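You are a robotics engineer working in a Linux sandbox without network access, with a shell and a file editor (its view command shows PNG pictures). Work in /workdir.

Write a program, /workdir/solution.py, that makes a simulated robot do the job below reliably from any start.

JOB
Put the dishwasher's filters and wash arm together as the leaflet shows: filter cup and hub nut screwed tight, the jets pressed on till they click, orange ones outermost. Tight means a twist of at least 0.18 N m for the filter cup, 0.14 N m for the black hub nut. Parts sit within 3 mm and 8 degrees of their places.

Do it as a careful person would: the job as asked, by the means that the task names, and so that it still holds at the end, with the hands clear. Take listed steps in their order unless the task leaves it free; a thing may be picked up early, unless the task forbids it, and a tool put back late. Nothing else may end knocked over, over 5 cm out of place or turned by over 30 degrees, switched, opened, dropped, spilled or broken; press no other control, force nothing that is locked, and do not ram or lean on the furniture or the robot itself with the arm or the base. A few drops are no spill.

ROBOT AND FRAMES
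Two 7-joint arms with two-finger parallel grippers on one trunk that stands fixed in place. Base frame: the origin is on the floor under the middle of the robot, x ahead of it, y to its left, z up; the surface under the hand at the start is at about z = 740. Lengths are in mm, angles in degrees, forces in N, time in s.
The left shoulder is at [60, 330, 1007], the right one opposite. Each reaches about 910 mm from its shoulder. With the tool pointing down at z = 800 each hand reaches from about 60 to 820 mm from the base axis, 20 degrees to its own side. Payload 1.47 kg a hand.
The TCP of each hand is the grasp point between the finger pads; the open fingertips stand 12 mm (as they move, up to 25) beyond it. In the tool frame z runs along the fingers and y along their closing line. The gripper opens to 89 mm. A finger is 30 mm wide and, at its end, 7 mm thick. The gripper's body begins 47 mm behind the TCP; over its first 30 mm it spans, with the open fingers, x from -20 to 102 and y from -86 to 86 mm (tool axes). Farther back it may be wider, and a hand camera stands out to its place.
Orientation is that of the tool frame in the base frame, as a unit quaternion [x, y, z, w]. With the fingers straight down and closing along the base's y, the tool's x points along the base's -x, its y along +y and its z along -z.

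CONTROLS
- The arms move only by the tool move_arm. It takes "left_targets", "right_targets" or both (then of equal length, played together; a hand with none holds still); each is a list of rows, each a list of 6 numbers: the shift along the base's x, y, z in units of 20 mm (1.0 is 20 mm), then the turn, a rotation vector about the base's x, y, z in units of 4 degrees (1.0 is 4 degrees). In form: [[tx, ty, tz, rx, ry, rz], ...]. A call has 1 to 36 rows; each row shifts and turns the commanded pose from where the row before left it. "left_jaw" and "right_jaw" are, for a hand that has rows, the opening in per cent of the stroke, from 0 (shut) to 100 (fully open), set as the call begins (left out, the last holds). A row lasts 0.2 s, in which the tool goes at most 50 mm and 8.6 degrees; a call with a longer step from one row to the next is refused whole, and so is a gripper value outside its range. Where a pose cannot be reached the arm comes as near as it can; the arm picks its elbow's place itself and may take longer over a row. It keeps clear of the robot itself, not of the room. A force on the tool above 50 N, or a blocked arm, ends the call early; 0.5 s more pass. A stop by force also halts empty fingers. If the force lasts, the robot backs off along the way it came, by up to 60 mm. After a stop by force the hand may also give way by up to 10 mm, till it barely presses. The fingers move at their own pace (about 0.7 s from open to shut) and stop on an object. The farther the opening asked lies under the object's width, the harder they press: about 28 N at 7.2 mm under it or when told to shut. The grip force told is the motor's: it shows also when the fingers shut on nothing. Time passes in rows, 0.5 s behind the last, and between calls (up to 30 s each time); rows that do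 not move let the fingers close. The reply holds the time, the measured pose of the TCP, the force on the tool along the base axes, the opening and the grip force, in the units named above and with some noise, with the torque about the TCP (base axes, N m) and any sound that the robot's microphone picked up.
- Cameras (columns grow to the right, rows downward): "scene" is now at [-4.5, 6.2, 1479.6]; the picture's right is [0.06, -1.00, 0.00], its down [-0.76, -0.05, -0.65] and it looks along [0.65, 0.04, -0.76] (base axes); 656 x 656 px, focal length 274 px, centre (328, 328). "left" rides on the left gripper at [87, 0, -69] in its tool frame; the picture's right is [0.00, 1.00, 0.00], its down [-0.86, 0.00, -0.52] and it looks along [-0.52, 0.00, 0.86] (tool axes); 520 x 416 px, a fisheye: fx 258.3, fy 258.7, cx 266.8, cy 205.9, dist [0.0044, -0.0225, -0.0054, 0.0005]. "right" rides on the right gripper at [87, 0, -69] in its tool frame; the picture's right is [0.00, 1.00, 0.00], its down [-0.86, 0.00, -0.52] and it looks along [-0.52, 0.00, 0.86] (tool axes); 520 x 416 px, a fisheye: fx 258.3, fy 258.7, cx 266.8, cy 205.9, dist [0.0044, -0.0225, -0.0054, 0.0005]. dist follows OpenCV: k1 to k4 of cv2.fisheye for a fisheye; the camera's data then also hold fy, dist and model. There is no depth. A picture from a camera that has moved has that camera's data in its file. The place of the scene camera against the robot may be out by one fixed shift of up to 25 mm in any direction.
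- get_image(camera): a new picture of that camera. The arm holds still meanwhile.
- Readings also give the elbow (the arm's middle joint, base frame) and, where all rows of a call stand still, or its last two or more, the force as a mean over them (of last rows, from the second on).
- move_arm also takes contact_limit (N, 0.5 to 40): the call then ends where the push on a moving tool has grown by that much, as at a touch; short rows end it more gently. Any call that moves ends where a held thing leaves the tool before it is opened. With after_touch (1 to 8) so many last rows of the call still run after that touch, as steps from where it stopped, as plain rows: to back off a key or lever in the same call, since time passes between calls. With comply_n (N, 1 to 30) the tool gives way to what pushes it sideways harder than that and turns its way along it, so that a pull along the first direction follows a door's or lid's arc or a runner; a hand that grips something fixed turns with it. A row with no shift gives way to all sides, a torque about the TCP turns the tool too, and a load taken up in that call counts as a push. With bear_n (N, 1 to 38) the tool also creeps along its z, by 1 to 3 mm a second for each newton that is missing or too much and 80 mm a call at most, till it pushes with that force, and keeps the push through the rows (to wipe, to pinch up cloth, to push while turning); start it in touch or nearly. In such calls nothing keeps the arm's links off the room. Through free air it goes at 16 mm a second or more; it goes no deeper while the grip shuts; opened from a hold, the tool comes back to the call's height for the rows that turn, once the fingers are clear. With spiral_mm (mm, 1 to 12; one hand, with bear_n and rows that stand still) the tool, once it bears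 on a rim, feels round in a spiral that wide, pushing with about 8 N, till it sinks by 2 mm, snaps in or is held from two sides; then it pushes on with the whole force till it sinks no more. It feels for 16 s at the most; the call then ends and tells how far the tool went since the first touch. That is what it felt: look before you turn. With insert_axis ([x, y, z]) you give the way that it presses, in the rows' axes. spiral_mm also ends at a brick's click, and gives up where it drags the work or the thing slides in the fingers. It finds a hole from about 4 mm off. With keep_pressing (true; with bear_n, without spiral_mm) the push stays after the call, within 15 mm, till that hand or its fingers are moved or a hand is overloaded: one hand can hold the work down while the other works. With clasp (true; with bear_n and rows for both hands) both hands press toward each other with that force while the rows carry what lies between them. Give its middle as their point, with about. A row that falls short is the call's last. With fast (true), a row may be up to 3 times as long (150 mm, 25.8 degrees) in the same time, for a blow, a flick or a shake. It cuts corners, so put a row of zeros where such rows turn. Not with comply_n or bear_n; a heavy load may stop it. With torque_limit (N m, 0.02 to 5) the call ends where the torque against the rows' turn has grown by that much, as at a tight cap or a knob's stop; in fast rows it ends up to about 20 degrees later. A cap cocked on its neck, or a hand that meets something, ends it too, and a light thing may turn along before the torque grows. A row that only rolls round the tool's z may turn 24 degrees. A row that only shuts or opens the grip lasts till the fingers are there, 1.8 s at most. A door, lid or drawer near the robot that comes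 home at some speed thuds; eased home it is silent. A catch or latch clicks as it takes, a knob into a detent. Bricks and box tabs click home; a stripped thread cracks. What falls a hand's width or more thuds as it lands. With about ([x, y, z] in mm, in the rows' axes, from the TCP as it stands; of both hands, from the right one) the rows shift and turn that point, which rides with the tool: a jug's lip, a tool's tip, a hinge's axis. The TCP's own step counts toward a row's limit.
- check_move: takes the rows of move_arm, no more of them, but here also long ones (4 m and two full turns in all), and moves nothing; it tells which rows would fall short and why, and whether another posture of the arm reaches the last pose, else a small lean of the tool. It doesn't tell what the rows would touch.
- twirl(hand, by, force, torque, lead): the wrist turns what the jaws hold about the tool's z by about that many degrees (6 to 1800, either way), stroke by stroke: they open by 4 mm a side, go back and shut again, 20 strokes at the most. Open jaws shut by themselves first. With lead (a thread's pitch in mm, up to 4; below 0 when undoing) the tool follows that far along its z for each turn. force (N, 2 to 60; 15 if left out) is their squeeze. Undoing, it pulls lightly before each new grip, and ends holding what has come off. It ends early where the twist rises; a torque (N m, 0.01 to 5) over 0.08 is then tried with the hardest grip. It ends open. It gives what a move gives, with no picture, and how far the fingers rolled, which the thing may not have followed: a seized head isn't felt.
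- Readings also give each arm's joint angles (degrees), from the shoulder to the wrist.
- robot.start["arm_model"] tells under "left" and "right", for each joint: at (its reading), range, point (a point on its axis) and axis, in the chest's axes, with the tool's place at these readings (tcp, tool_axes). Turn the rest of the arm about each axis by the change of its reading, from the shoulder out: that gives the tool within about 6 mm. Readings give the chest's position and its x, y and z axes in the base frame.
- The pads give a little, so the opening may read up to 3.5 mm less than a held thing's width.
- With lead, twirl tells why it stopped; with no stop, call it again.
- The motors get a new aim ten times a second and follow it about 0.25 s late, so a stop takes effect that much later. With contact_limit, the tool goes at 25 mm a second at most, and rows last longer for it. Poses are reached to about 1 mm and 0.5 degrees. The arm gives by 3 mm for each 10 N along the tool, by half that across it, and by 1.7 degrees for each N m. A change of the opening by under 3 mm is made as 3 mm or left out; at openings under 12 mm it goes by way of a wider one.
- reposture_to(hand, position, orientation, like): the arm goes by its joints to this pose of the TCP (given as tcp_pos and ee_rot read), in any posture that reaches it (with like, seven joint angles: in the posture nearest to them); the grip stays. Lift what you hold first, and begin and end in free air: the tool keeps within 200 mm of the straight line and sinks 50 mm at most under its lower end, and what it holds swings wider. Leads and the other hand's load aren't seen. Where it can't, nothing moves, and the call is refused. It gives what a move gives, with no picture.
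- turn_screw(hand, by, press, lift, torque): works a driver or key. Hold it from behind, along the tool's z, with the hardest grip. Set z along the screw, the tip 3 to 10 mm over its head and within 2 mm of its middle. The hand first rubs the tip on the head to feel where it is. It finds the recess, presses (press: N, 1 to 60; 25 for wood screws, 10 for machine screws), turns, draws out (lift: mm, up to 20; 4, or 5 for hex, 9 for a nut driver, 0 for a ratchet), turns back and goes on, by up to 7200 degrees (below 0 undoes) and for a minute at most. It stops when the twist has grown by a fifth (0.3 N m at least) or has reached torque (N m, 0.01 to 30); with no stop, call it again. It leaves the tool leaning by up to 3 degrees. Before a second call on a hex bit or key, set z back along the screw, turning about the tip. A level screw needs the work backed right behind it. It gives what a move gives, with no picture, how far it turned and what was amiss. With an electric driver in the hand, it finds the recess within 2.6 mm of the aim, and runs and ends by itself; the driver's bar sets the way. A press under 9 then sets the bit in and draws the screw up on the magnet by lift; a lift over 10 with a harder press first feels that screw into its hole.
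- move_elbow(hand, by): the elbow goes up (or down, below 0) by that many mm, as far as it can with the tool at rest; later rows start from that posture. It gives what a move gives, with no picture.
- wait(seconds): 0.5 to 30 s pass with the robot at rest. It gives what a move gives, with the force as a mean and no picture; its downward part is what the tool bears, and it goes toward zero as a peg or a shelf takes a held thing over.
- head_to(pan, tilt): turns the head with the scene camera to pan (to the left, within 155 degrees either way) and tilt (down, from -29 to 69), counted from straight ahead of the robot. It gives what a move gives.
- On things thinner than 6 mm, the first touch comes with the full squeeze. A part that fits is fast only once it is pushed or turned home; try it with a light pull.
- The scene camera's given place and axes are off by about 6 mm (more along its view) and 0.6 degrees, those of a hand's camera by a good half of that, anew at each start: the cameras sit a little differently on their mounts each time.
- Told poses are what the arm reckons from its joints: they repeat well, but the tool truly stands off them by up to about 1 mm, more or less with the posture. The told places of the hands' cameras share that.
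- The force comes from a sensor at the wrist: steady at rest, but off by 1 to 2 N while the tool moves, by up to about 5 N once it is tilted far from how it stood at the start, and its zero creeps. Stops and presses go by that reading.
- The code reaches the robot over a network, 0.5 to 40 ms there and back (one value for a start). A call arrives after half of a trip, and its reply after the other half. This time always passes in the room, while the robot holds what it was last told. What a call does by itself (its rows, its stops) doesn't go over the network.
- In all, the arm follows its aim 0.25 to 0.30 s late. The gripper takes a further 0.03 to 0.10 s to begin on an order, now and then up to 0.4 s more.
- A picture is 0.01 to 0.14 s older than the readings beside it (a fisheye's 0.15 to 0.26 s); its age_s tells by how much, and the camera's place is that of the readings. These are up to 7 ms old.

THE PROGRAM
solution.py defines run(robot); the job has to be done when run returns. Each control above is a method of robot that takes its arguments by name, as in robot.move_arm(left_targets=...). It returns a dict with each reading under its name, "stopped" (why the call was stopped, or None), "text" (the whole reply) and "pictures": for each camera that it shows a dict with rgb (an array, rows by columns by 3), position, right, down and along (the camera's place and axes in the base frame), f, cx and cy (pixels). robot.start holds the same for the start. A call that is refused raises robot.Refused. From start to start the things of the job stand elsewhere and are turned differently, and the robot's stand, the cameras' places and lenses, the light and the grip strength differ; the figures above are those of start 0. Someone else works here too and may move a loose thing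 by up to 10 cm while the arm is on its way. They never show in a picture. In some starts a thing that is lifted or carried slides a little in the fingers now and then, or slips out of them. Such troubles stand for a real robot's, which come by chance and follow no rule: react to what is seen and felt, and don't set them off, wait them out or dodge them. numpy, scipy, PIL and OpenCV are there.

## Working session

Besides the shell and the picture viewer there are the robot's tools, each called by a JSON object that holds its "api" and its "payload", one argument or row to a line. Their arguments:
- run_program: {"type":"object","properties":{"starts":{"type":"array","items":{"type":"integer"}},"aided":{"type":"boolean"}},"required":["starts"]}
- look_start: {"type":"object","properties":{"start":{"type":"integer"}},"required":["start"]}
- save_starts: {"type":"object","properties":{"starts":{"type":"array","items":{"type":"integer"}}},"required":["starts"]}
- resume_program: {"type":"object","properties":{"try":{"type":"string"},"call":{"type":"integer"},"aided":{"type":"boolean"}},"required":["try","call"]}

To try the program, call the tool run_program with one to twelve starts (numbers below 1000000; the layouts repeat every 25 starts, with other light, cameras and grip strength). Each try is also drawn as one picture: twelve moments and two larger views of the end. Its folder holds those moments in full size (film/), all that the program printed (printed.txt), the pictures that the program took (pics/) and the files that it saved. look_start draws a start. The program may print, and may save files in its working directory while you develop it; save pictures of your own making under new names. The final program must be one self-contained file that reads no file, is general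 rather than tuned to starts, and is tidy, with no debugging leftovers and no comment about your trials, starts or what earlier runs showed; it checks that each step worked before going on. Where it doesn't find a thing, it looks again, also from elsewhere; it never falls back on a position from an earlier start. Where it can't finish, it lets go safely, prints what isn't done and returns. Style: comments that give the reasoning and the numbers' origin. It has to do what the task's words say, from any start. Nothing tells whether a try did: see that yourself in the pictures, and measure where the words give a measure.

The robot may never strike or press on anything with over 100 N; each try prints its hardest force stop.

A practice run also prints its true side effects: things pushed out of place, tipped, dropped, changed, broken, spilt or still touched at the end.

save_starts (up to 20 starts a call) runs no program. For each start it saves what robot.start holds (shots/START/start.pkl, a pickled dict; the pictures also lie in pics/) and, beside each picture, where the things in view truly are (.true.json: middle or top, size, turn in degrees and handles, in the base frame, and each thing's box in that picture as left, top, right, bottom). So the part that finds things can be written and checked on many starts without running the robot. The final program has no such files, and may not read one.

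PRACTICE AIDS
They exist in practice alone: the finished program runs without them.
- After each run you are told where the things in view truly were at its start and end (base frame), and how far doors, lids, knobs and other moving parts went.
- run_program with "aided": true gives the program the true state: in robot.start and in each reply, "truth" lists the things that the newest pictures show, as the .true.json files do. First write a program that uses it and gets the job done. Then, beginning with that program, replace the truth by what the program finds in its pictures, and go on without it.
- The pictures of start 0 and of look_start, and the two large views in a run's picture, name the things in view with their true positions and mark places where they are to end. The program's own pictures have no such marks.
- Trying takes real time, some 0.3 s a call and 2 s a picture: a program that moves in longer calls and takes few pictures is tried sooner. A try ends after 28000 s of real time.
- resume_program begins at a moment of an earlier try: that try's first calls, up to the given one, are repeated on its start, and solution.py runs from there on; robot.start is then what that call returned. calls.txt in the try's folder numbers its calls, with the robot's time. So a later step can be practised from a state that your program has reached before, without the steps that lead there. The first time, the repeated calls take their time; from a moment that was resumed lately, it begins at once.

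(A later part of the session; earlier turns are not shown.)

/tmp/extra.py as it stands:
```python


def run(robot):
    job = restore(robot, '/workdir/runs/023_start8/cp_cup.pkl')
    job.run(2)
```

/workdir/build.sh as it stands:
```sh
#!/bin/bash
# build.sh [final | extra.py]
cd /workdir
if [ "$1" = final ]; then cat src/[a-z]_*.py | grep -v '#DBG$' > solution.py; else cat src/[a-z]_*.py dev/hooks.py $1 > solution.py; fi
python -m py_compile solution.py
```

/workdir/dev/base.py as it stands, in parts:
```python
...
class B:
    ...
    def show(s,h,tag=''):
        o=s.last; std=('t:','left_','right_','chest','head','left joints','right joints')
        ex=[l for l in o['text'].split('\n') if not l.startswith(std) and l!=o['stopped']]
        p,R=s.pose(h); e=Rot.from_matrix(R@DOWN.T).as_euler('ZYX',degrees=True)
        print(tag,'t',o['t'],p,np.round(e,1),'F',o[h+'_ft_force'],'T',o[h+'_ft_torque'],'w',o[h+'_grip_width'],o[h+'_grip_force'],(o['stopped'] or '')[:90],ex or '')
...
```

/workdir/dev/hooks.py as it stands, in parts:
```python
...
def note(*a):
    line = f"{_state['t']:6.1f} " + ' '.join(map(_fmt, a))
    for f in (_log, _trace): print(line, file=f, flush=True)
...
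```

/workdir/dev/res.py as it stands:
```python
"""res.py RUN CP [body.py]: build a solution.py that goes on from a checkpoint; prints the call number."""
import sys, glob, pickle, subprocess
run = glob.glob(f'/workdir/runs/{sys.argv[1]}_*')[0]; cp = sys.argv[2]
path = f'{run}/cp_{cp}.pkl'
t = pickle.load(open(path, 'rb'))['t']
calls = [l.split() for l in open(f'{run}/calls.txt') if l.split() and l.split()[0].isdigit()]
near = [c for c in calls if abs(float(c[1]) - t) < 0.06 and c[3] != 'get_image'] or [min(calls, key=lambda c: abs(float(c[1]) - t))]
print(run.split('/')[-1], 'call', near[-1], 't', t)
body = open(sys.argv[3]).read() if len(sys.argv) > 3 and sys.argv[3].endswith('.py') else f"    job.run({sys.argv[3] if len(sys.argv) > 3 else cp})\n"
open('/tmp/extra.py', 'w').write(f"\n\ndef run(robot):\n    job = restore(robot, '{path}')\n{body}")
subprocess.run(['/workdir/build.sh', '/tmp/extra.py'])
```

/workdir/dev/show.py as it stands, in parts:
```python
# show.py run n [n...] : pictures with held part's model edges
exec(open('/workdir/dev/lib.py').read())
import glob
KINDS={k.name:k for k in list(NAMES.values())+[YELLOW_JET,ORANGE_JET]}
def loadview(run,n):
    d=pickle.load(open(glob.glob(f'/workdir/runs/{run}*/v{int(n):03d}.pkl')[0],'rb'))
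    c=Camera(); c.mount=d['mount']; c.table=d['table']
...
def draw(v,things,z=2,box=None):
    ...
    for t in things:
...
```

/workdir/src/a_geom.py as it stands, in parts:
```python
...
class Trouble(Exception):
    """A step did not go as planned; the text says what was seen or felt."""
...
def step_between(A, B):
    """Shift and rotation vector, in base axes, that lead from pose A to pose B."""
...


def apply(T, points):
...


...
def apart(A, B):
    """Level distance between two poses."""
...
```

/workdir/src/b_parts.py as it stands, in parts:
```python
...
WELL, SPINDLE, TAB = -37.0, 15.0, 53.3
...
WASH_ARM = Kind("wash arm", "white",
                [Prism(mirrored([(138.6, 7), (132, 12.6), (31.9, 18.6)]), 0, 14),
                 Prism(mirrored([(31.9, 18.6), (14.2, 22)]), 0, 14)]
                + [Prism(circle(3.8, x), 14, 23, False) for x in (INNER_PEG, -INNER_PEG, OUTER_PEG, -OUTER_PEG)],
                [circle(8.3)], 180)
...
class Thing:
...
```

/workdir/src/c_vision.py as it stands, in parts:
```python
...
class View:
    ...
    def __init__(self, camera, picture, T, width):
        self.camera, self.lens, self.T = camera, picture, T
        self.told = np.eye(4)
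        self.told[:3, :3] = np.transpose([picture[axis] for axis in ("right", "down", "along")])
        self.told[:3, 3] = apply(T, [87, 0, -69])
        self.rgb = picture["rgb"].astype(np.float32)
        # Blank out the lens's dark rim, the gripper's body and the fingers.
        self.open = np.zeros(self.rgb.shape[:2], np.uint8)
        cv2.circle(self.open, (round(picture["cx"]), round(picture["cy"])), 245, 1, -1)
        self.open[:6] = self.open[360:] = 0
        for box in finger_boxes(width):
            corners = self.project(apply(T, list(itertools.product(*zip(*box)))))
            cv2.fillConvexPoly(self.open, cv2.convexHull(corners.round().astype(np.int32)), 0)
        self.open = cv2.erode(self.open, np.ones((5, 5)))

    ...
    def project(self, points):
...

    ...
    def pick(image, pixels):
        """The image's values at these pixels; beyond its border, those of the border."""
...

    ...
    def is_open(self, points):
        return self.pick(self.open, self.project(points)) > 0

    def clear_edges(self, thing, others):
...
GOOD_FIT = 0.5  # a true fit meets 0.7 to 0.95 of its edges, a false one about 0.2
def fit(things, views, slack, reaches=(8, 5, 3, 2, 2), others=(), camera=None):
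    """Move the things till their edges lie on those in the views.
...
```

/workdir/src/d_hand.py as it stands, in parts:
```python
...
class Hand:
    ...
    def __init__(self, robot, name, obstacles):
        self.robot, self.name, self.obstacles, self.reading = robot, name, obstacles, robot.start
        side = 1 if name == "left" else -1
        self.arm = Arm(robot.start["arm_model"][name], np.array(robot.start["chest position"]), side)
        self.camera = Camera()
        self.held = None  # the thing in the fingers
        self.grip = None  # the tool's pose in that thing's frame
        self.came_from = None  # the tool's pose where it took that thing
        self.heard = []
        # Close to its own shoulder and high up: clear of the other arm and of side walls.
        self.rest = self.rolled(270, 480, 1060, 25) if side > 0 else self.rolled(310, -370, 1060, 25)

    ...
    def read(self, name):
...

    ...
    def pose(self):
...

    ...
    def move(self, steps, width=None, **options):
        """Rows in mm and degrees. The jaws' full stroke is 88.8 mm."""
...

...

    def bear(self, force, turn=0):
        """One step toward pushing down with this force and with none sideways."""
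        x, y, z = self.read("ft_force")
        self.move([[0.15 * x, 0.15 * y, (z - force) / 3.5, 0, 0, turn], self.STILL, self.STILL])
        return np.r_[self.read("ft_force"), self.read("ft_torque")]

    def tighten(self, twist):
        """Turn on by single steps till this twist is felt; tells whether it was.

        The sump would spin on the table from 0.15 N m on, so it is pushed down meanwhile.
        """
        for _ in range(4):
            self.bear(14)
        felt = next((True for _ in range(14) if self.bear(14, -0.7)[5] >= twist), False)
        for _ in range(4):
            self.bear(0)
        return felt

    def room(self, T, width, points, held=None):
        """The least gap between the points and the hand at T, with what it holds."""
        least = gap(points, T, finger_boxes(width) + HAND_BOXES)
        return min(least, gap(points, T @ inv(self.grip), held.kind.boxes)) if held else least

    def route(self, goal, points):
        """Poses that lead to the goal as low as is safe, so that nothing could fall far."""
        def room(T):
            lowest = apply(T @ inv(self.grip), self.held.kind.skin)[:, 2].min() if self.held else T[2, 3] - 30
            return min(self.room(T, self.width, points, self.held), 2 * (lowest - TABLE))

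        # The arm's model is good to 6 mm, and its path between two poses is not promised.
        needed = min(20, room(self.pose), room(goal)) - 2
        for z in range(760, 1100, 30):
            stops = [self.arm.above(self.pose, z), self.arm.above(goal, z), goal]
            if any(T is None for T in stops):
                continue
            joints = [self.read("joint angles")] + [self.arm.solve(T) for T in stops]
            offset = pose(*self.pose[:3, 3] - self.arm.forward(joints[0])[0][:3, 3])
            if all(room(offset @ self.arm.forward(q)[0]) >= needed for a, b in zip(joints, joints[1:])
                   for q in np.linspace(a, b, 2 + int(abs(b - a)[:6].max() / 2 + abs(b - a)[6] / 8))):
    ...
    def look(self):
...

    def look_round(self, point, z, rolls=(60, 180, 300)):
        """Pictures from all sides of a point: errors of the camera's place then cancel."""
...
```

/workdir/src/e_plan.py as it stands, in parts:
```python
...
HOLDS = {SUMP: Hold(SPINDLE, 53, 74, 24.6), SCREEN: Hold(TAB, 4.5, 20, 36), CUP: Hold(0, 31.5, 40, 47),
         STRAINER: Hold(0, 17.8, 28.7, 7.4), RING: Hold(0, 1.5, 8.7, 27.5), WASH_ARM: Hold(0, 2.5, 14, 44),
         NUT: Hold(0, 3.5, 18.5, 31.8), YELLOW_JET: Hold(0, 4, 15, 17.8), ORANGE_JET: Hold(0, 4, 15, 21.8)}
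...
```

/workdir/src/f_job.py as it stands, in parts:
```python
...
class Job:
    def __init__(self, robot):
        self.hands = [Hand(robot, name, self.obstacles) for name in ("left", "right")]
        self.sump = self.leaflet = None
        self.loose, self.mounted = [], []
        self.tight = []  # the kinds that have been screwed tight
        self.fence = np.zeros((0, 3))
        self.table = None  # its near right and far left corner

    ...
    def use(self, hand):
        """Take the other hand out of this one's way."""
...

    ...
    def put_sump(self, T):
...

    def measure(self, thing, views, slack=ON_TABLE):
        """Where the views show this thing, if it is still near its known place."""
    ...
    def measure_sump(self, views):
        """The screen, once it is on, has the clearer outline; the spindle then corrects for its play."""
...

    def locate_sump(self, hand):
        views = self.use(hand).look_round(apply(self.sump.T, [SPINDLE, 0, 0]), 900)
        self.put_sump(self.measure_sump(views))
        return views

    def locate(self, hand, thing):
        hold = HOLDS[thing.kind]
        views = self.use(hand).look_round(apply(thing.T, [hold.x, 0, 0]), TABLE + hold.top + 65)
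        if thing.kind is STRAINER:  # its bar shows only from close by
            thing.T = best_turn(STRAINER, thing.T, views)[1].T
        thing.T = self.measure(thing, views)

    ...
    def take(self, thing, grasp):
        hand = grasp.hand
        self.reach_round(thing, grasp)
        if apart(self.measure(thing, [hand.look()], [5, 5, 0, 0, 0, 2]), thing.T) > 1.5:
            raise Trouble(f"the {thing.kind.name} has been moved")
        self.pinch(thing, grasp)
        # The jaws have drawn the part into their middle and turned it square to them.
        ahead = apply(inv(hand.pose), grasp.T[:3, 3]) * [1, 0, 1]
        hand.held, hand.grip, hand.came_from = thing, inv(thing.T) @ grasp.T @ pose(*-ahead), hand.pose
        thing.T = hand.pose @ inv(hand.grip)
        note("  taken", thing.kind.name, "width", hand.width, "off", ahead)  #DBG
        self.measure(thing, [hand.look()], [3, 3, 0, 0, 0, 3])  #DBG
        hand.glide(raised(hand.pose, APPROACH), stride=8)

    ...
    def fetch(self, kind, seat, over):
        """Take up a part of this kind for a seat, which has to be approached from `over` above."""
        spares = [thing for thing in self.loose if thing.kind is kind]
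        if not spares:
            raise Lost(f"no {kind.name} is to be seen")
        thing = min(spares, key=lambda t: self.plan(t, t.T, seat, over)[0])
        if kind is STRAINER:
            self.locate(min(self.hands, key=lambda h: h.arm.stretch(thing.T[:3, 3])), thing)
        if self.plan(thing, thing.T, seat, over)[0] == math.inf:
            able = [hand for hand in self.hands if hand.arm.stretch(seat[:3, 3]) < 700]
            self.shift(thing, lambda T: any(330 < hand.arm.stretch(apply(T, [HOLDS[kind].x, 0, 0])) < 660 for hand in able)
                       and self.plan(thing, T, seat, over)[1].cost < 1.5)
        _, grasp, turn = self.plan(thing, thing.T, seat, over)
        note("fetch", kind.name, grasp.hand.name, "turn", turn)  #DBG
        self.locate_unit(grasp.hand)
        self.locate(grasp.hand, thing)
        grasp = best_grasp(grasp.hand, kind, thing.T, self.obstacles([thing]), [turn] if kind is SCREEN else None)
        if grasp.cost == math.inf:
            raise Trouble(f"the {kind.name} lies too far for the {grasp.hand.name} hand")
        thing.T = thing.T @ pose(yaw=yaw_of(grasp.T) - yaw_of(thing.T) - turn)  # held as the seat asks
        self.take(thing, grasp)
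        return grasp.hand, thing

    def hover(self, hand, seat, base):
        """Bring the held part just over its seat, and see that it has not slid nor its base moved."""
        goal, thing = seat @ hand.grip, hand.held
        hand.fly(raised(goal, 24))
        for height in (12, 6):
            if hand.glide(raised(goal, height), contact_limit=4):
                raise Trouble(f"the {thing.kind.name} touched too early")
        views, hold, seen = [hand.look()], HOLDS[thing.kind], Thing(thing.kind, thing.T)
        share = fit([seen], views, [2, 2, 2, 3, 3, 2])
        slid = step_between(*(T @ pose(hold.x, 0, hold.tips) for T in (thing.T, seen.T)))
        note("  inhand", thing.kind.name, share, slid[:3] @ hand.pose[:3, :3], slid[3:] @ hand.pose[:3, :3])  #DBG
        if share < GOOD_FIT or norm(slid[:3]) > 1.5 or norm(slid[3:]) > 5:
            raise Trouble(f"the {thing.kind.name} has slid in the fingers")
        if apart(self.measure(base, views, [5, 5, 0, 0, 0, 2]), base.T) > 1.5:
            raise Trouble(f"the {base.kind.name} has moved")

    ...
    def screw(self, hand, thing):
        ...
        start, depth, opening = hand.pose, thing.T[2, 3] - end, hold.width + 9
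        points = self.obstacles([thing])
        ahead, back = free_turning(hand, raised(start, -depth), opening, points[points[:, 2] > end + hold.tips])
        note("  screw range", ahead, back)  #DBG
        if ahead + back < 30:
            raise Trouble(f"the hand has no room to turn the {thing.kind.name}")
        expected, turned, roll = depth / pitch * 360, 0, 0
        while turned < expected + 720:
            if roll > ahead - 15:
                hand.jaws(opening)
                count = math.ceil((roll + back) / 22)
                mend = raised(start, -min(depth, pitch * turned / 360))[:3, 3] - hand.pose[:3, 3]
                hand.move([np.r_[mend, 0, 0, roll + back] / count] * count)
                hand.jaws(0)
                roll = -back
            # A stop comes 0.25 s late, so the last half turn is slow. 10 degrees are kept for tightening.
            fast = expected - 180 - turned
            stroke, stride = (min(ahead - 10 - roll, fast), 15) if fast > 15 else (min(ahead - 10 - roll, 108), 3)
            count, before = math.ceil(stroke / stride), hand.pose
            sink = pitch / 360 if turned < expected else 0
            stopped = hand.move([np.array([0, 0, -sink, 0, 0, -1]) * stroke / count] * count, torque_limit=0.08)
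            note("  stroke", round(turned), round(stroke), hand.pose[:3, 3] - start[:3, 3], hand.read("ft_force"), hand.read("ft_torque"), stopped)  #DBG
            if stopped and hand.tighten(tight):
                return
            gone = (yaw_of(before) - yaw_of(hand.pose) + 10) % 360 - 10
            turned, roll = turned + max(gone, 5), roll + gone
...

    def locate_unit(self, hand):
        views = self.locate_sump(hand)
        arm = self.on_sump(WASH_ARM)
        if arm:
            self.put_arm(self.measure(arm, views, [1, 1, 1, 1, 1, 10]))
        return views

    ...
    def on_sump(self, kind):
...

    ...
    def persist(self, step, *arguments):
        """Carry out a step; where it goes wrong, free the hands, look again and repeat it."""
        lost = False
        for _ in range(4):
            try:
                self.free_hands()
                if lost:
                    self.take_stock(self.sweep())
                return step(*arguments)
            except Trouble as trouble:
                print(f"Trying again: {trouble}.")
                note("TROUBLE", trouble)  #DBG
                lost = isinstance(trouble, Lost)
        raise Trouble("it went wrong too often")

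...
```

View /tmp/a.png

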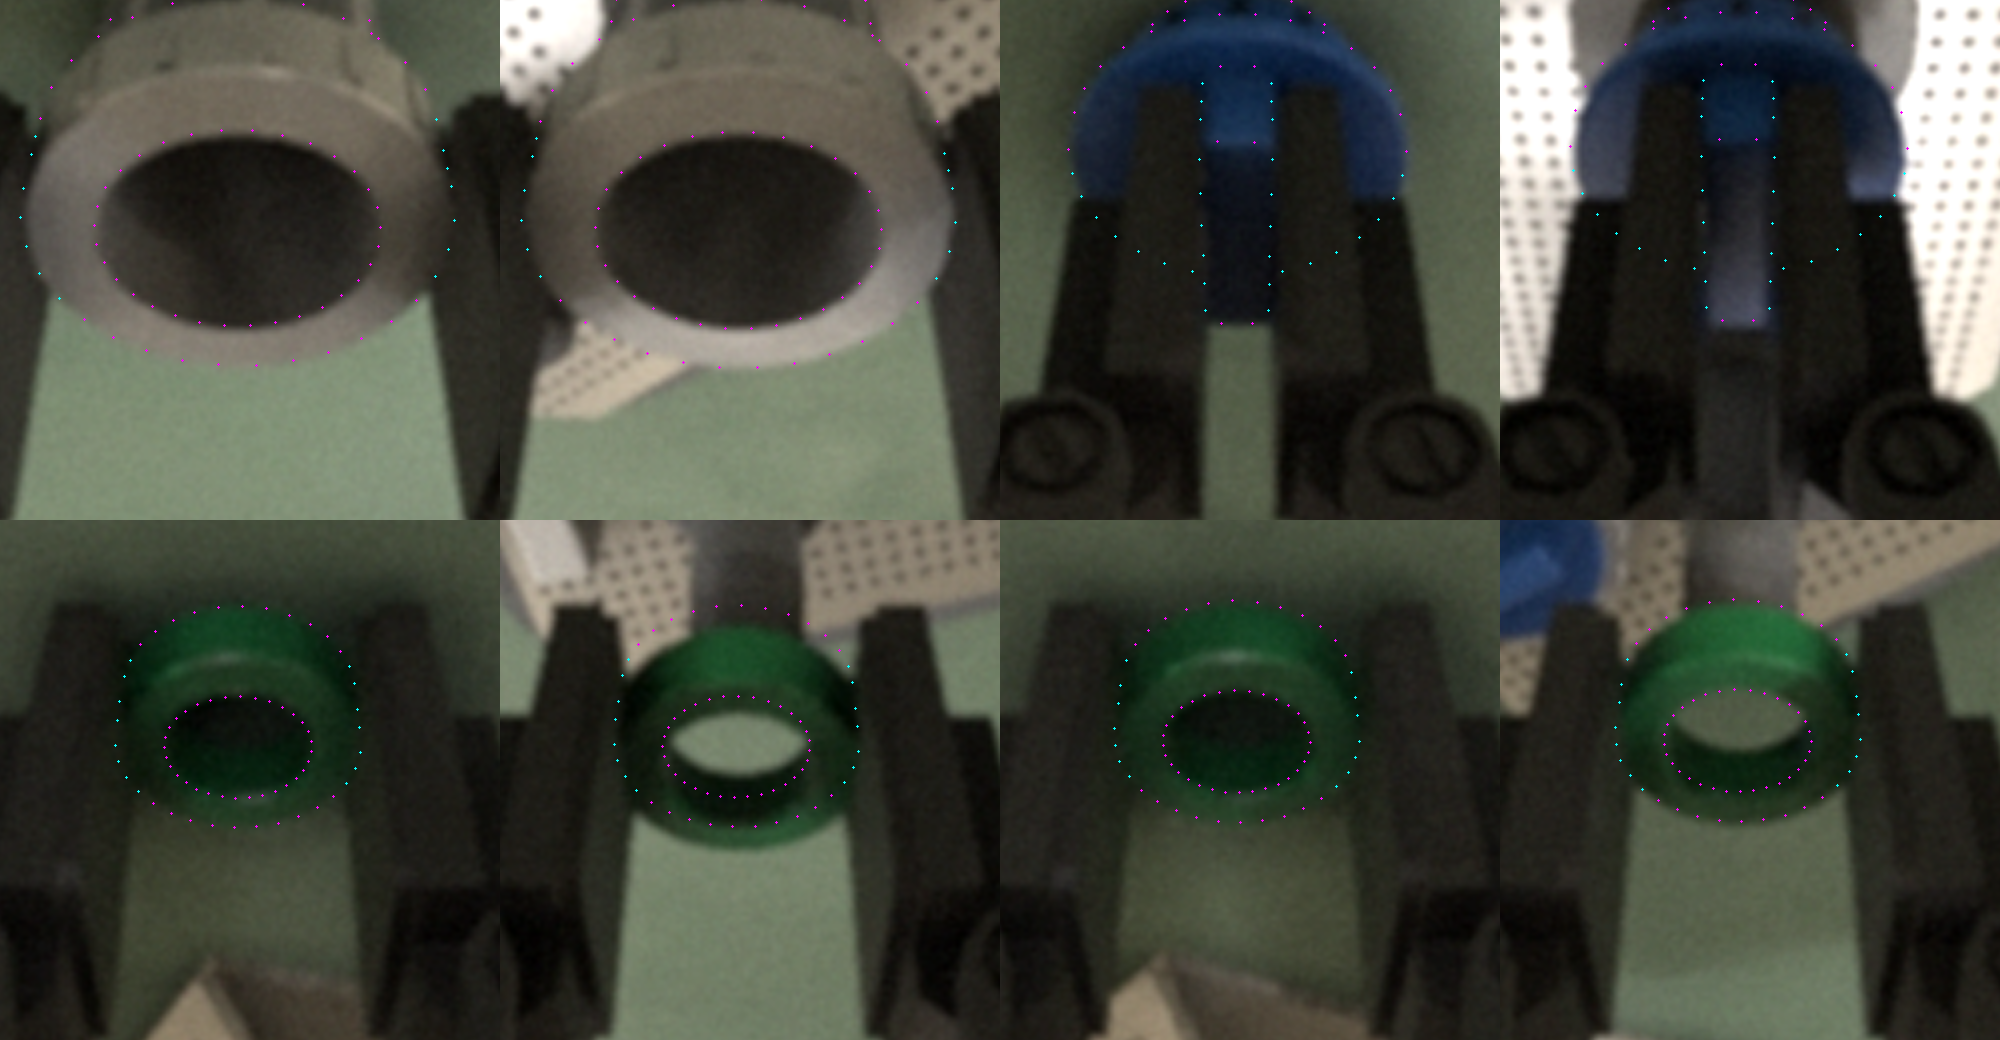

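```bash
cd /workdir && python - <<'EOF'
p='src/f_job.py'
s=open(p).read()
a=s.index("        views, hold, seen = [hand.look()]")
b=s.index("        if apart(self.measure(base, views")
s=s[:a]+'''        views = [hand.look()]
        hand.check_grip(views[0])
'''+s[b:]
s=s.replace('''        self.measure(thing, [hand.look()], [3, 3, 0, 0, 0, 3])  #DBG
''','''        hand.check_grip(hand.look())  #DBG
''')
s=s.replace('''    def locate_unit(self, hand):
        views = self.locate_sump(hand)
''','''    def locate_unit(self, hand):
        views = self.use(hand).look_round(apply(self.sump.T, [SPINDLE, 0, 0]), 900 + 20 * bool(self.on_sump(WASH_ARM)))
        self.put_sump(self.measure_sump(views))
        self.seen_by = hand
''')
a=s.index("    def locate_sump(self, hand):")
b=s.index("    def locate(self, hand, thing):")
s=s[:a]+s[b:]
s=s.replace("        self.locate_unit(grasp.hand)\n","        if self.seen_by is not grasp.hand:  # each hand has its own errors, so each sees for itself\n            self.locate_unit(grasp.hand)\n")
s=s.replace("        self.tight = []","        self.seen_by = None  # the hand whose pictures gave the unit's place\n        self.tight = []")
s=s.replace("                lost = isinstance(trouble, Lost)","                lost, self.seen_by = isinstance(trouble, Lost), None")
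s=s.replace("if roll > ahead - 15:","if roll > ahead - 18:").replace("ahead - 10 - roll","ahead - 12 - roll").replace("10 degrees are kept","12 degrees are kept")
s=s.replace('''        for _ in range(4):
            hand.bear(0)

    def persist''','''        hand.ease()

    def persist''')
open(p,'w').write(s)

p='src/d_hand.py'
s=open(p).read()
a=s.index("    def bear(self")
b=s.index("    def room(self, T, width")
s=s[:a]+'''    def bear(self, force, turn=0):
        """One step toward pushing down with this force and with none sideways."""
        (x, y, z), before = self.read("ft_force"), self.pose
        step = np.array([0.15 * x, 0.15 * y, (z - force) / 3.5, 0, 0, turn])  # by the arm's give
        self.move([step, self.STILL, self.STILL])
        self.sprung += step - step_between(before, self.pose)
        return np.r_[self.read("ft_force"), self.read("ft_torque")]

    def ease(self):
        """Take back what the arm has given under the push, so that it does not jump when it lets go."""
        self.move([-self.sprung / 3] * 3)
        self.sprung = np.zeros(6)

    def tighten(self, twist):
        """Turn on by half degrees till this twist is felt twice running; tells whether it was.

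        The sump would spin on the table from 0.15 N m on, so it is pushed down meanwhile.
        """
        felt = [self.bear(14)[5] for _ in range(4)]
        while min(felt[-2:]) < twist and len(felt) < 32:
            felt.append(self.bear(14, -0.5 if felt[-1] < twist else 0)[5])
        note("  tighten", np.array(felt))  #DBG
        self.ease()
        return min(felt[-2:]) >= twist

    def check_grip(self, view):
        """See that the held part has not slid. One picture tells little along its line of sight."""
        thing, hold = self.held, HOLDS[self.held.kind]
        seen, mark = Thing(thing.kind, thing.T), pose(hold.x, 0, (hold.tips + hold.top) / 2)
        share = fit([seen], [view], [2, 2, 2, 3, 3, 2], (12, 8, 5, 3, 2, 2))
        slid = step_between(thing.T @ mark, seen.T @ mark)
        sight = (thing.T @ mark - view.pose)[:3, 3]
        across = norm(np.cross(slid[:3], sight)) / norm(sight)
        note("  inhand", thing.kind.name, share, "across", across, slid[:3] @ self.pose[:3, :3], slid[3:] @ self.pose[:3, :3])  #DBG
        if share < GOOD_FIT or across > 1.3 or norm(slid[:3]) > 3.5 or norm(slid[3:]) > 5:
            raise Trouble(f"the {thing.kind.name} has slid in the fingers")

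'''+s[b:]
s=s.replace("        self.heard = []\n","        self.sprung = np.zeros(6)  # how far the arm has given under a push\n        self.heard = []\n")
open(p,'w').write(s)

p='src/c_vision.py'
s=open(p).read()
s=s.replace("self.camera, self.lens, self.T = camera, picture, T","self.camera, self.lens, self.T, self.width = camera, picture, T, width")
s=s.replace('''        return self.pick(self.open, self.project(points)) > 0
''','''        x, y, z = apply(inv(self.T), points).T
        between = (abs(x) < 30) & (abs(y) < self.width / 2 + 1) & (abs(z - 15) < 25)  # in front of the pads
        return between | (self.pick(self.open, self.project(points)) > 0)
''')
open(p,'w').write(s)
EOF
cat dev/lib.py; cat > /tmp/t.py <<'EOF'
import sys; sys.argv=['x']
__name__='x'
exec(open('dev/show.py').read())
exec(open('src/e_plan.py').read())
for n in (8,9,23,24,35,36,44,45,53,54,62,63):
    v=loadview('024',n); thing=v.inhand; hold=HOLDS[thing.kind]
    seen, mark = Thing(thing.kind, thing.T), pose(hold.x, 0, (hold.tips + hold.top) / 2)
    share = fit([seen], [v], [2, 2, 2, 3, 3, 2], (12, 8, 5, 3, 2, 2))
    slid = step_between(thing.T @ mark, seen.T @ mark)
    sight = (thing.T @ mark - v.pose)[:3, 3]
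    across = norm(np.cross(slid[:3], sight)) / norm(sight)
    print(n,thing.kind.name, round(share,2), round(across,2), (slid[:3] @ v.T[:3, :3]).round(2), (slid[3:] @ v.T[:3, :3]).round(1))
EOF
python /tmp/t.py; python dev/res.py 024 4; grep " 442.0" runs/024_start8/calls.txt
```

```text
import sys; sys.path.insert(0,'/workdir/dev')
for f in ('a_geom','b_parts','c_vision'): exec(compile(open(f'/workdir/src/{f}.py').read(),f,'exec'))
import data,time,pickle
from view import save,grid
np.set_printoptions(suppress=True,linewidth=200,precision=2)
NAMES={'sump':SUMP,'screen':SCREEN,'cup':CUP,'strainer':STRAINER,'ring':RING,'arm':WASH_ARM,'nut':NUT,'leaflet':LEAFLET}
def truths(ts):
    out=[]
    for t in ts:
        n=t['name']; k=NAMES.get(n.split()[-1]) or (YELLOW_JET if 'yellow' in n else ORANGE_JET)
        T=pose(*t['centre'][:2],t['foot_top_z'][0],t['yaw'])
        if k is SUMP: T=T@pose(-11.7)
        if k is LEAFLET: T=T@pose(yaw=90)@pose(-96.5)
        out.append(Thing(k,T))
    return out
def survey(s):
    d=data.load(s); cams={'left':Camera(),'right':Camera()}
    vs=[]
    for v in d['views']:
        w=View(cams[v['hand']],v['pic'],v['T'],v['width']); w.tag=v['tag']; w.hand=v['hand']; vs.append(w)
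    P=at_height(np.mgrid[380:700:10,-350:420:10].reshape(2,-1).T,TABLE)
    for h,c in cams.items():
        c.table=np.median(np.vstack([v.pick(v.shades(),v.project(P[v.is_open(P)])) for v in vs if v.hand==h and v.tag=='survey']),0)
    return d,cams,vs
8 filter cup 0.72 0.48 [-0.41  0.23 -0.18] [-0.   0.7  0. ]
9 filter cup 0.69 0.18 [ 0.17  0.11 -0.36] [0.2 1.  0.1]
23 strainer 0.74 0.55 [-0.1   0.49 -0.26] [ 1.   0.9 -0.3]
24 strainer 0.43 4.39 [3.85 0.09 2.35] [-1.1 -0.3  0.6]
35 bearing ring 0.76 0.21 [-1.03  0.08  1.3 ] [-0.3 -1.   0. ]
36 bearing ring 0.37 1.12 [-2.29  0.31  0.78] [-0.   5.6  0.1]
44 bearing ring 0.88 0.32 [-1.32  0.23  1.05] [-0.4 -1.3  0. ]
45 bearing ring 0.75 0.39 [-1.91  0.23  1.51] [ 0.3 -3.  -0. ]
53 bearing ring 0.72 0.63 [-1.59  0.31  0.86] [ 0.1 -1.5  0.1]
54 bearing ring 0.78 0.45 [-1.89  0.35  1.56] [ 0.5 -2.5 -0.1]
62 bearing ring 0.82 0.21 [-1.04  0.2   1.05] [-0.6 -1.4  0.1]
63 bearing ring 0.74 0.19 [-1.27  0.17  1.37] [ 0.3 -2.  -0. ]
024_start8 call ['330', '442.0', 's', 'wait'] t 442.0
330 442.0 s wait
331 442.0 s get_image
```

```bash
cd /workdir && cat > /tmp/t.py <<'EOF'
import sys; sys.argv=['x']
__name__='x'
exec(open('dev/show.py').read())
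exec(open('src/e_plan.py').read())
for n in (8,9,23,24,35,36,44,45,53,54,62,63):
    v=loadview('024',n); thing=v.inhand; hold=HOLDS[thing.kind]
    mark = pose(hold.x, 0, (hold.tips + hold.top) / 2)
    out=[]
    for d in (0,-2,2):
        seen = Thing(thing.kind, pose(*v.pose[:3,1]*d)@thing.T)
        share = fit([seen], [v], [1, 1, 1, 2, 2, 2], (4, 3, 2, 2))
        slid = step_between(thing.T @ mark, seen.T @ mark)
        sight = (thing.T @ mark - v.pose)[:3, 3]
        across = norm(np.cross(slid[:3], sight)) / norm(sight)
        out.append(f"{share:.2f} {across:.2f} {(slid[:3] @ v.T[:3, :3]).round(1)} {(slid[3:] @ v.T[:3, :3]).round(0)}")
    print(n,thing.kind.name[-5:], *out, sep=' | ')
EOF
python /tmp/t.py
```

```text
8 | r cup | 0.72 0.47 [-0.4  0.2 -0.2] [0. 1. 0.] | 0.72 0.46 [-0.3  0.2 -0.2] [0. 1. 0.] | 0.72 0.49 [-0.5  0.2 -0.1] [ 0.  0. -0.]
9 | r cup | 0.69 0.18 [ 0.   0.1 -0.2] [0. 1. 0.] | 0.71 0.16 [ 0.1  0.1 -0.3] [0. 1. 0.] | 0.61 0.20 [-0.4  0.1  0.1] [ 0.  0. -0.]
23 | ainer | 0.74 0.53 [-0.2  0.5 -0.2] [ 1.  1. -0.] | 0.74 0.52 [-0.1  0.5 -0.2] [ 1.  1. -0.] | 0.68 0.55 [-0.2  0.5 -0.2] [ 1.  1. -0.]
24 | ainer | 0.48 0.32 [-0.3 -0.2 -0.1] [-0.  0.  0.] | 0.55 0.22 [-0.3 -0.2  0.2] [-0.  1.  0.] | 0.48 0.54 [-0.2 -0.2 -0.5] [ 0. -0.  0.]
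35 |  ring | 0.75 0.19 [-0.4  0.   0.6] [-0. -0.  0.] | 0.72 0.24 [-0.   0.   0.4] [-0.  0.  0.] | 0.78 0.16 [-0.6  0.   0.9] [-0. -1.  0.]
36 |  ring | 0.71 2.40 [-1.5  0.3 -1.8] [-0. -2. -0.] | 0.32 2.72 [2.  0.3 1.8] [0. 0. 0.] | 0.71 2.53 [-1.8  0.3 -1.7] [-0. -3.  0.]
44 |  ring | 0.81 0.28 [-0.6  0.2  0.4] [-0. -1.  0.] | 0.76 0.23 [-0.3  0.2  0.1] [-0. -0. -0.] | 0.84 0.32 [-0.9  0.2  0.6] [-0. -1.  0.]
45 |  ring | 0.66 0.43 [-0.8  0.3  0.4] [ 1. -1.  0.] | 0.57 0.39 [-0.4  0.3  0.1] [ 0. -1.  0.] | 0.65 0.46 [-1.2  0.3  0.7] [ 0. -2.  0.]
53 |  ring | 0.60 0.62 [-0.9  0.3  0.2] [ 0. -1.  0.] | 0.19 2.75 [ 2.2 -0.4  1.7] [-0. -0.  0.] | 0.62 0.65 [-1.2  0.3  0.4] [ 0. -1.  0.]
54 |  ring | 0.68 0.51 [-0.8  0.4  0.5] [ 1. -1.  0.] | 0.62 0.49 [-0.4  0.5  0.2] [ 1. -1.  0.] | 0.69 0.52 [-1.2  0.4  0.7] [ 0. -1.  0.]
62 |  ring | 0.76 0.21 [-0.5  0.2  0.5] [-0. -1.  0.] | 0.78 0.21 [-0.2  0.2  0.3] [-0. -1.  0.] | 0.78 0.20 [-0.7  0.2  0.7] [-0. -1.  0.]
63 |  ring | 0.69 0.26 [-0.5  0.3  0.5] [ 0. -1.  0.] | 0.69 0.27 [-0.2  0.3  0.3] [ 0. -0.  0.] | 0.72 0.23 [-0.8  0.2  0.8] [ 0. -1.  0.]
```

```bash
cd /workdir && python - <<'EOF'
p='src/d_hand.py'
s=open(p).read()
a=s.index("        seen, mark = Thing(thing.kind, thing.T), pose(hold.x")
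b=s.index("        slid = step_between(thing.T @ mark")
s=s[:a]+'''        tries = [Thing(thing.kind, pose(*view.pose[:3, 1] * down) @ thing.T) for down in (0, -3, 3)]
        shares = [fit([seen], [view], [1, 1, 1, 2, 2, 2], (4, 3, 2, 2)) for seen in tries]
        share, seen = max(shares), tries[np.argmax(shares)]
        mark = pose(hold.x, 0, (hold.tips + hold.top) / 2)
'''+s[b:]
s=s.replace("if share < GOOD_FIT or across > 1.3 or norm(slid[:3]) > 3.5 or norm(slid[3:]) > 5:","if share < 0.35 or across > 1.2 or norm(slid[:3]) > 3 or norm(slid[3:]) > 5:")
open(p,'w').write(s)
EOF
python dev/res.py 024 4
```

```text
024_start8 call ['330', '442.0', 's', 'wait'] t 442.0
```

{"api": "resume_program", "payload": {
  "try": "024_start8",
  "call": 331
}}

```text
start 8: the program crashed; ended at 1280 s after 657 calls; force stops 0; side effects: none; picture: runs/025_start8/film.png
truly, at the start (base frame, mm): dishwasher sump middle [469.0, -7.0, 796.0], turned 143.0 degrees; steel filter screen middle [489.0, 233.0, 750.0], turned -106.0 degrees; blue strainer middle [655.0, 44.0, 754.0], turned 30.0 degrees; green bearing ring middle [752.0, 309.0, 744.0], turned -174.0 degrees; white wash arm middle [633.0, -201.0, 751.0], turned -88.0 degrees; filter cup middle [576.0, 366.0, 760.0], turned 111.0 degrees; black hub nut middle [715.0, -183.0, 749.0], turned -39.0 degrees; yellow jet middle [550.0, -320.0, 747.0], turned 55.0 degrees; yellow jet middle [449.0, -183.0, 747.0], turned 86.0 degrees; orange jet middle [340.0, -204.0, 747.0], turned 9.0 degrees; orange jet middle [552.0, -160.0, 747.0], turned 130.0 degrees
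truly, at the end (base frame, mm): dishwasher sump middle [469.0, -6.0, 796.0], turned 144.0 degrees; steel filter screen middle [479.0, -13.0, 790.0], turned 144.0 degrees; white wash arm middle [466.0, -4.0, 834.0], turned -52.0 degrees; filter cup middle [509.0, -35.0, 774.0], turned -136.0 degrees; black hub nut middle [467.0, -4.0, 848.0], turned 129.0 degrees; yellow jet middle [505.0, -53.0, 844.0], turned -158.0 degrees; yellow jet middle [428.0, 45.0, 845.0], turned -136.0 degrees; orange jet middle [341.0, -204.0, 747.0], turned 10.0 degrees; orange jet middle [537.0, -96.0, 849.0], turned 180.0 degrees; leaflet middle [865.0, 46.0, 873.0], turned -90.0 degrees
Trying again: the orange jet sits 3.6 mm and 2 degrees off.
Trying again: the wash arm has moved.
Trying again: the wash arm is not where it was.
Trying again: the wash arm is not where it was.
Traceback (most recent call last):
  File "solution.py", line 1310, in run
    job.run(4)
    ~~~~~~~^^^
  File "solution.py", line 1262, in run
    self.persist(*step)
    ~~~~~~~~~~~~^^^^^^^
  File "solution.py", line 1239, in persist
    raise Trouble("it went wrong too often")
<run_path>.Trouble: it went wrong too often
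```

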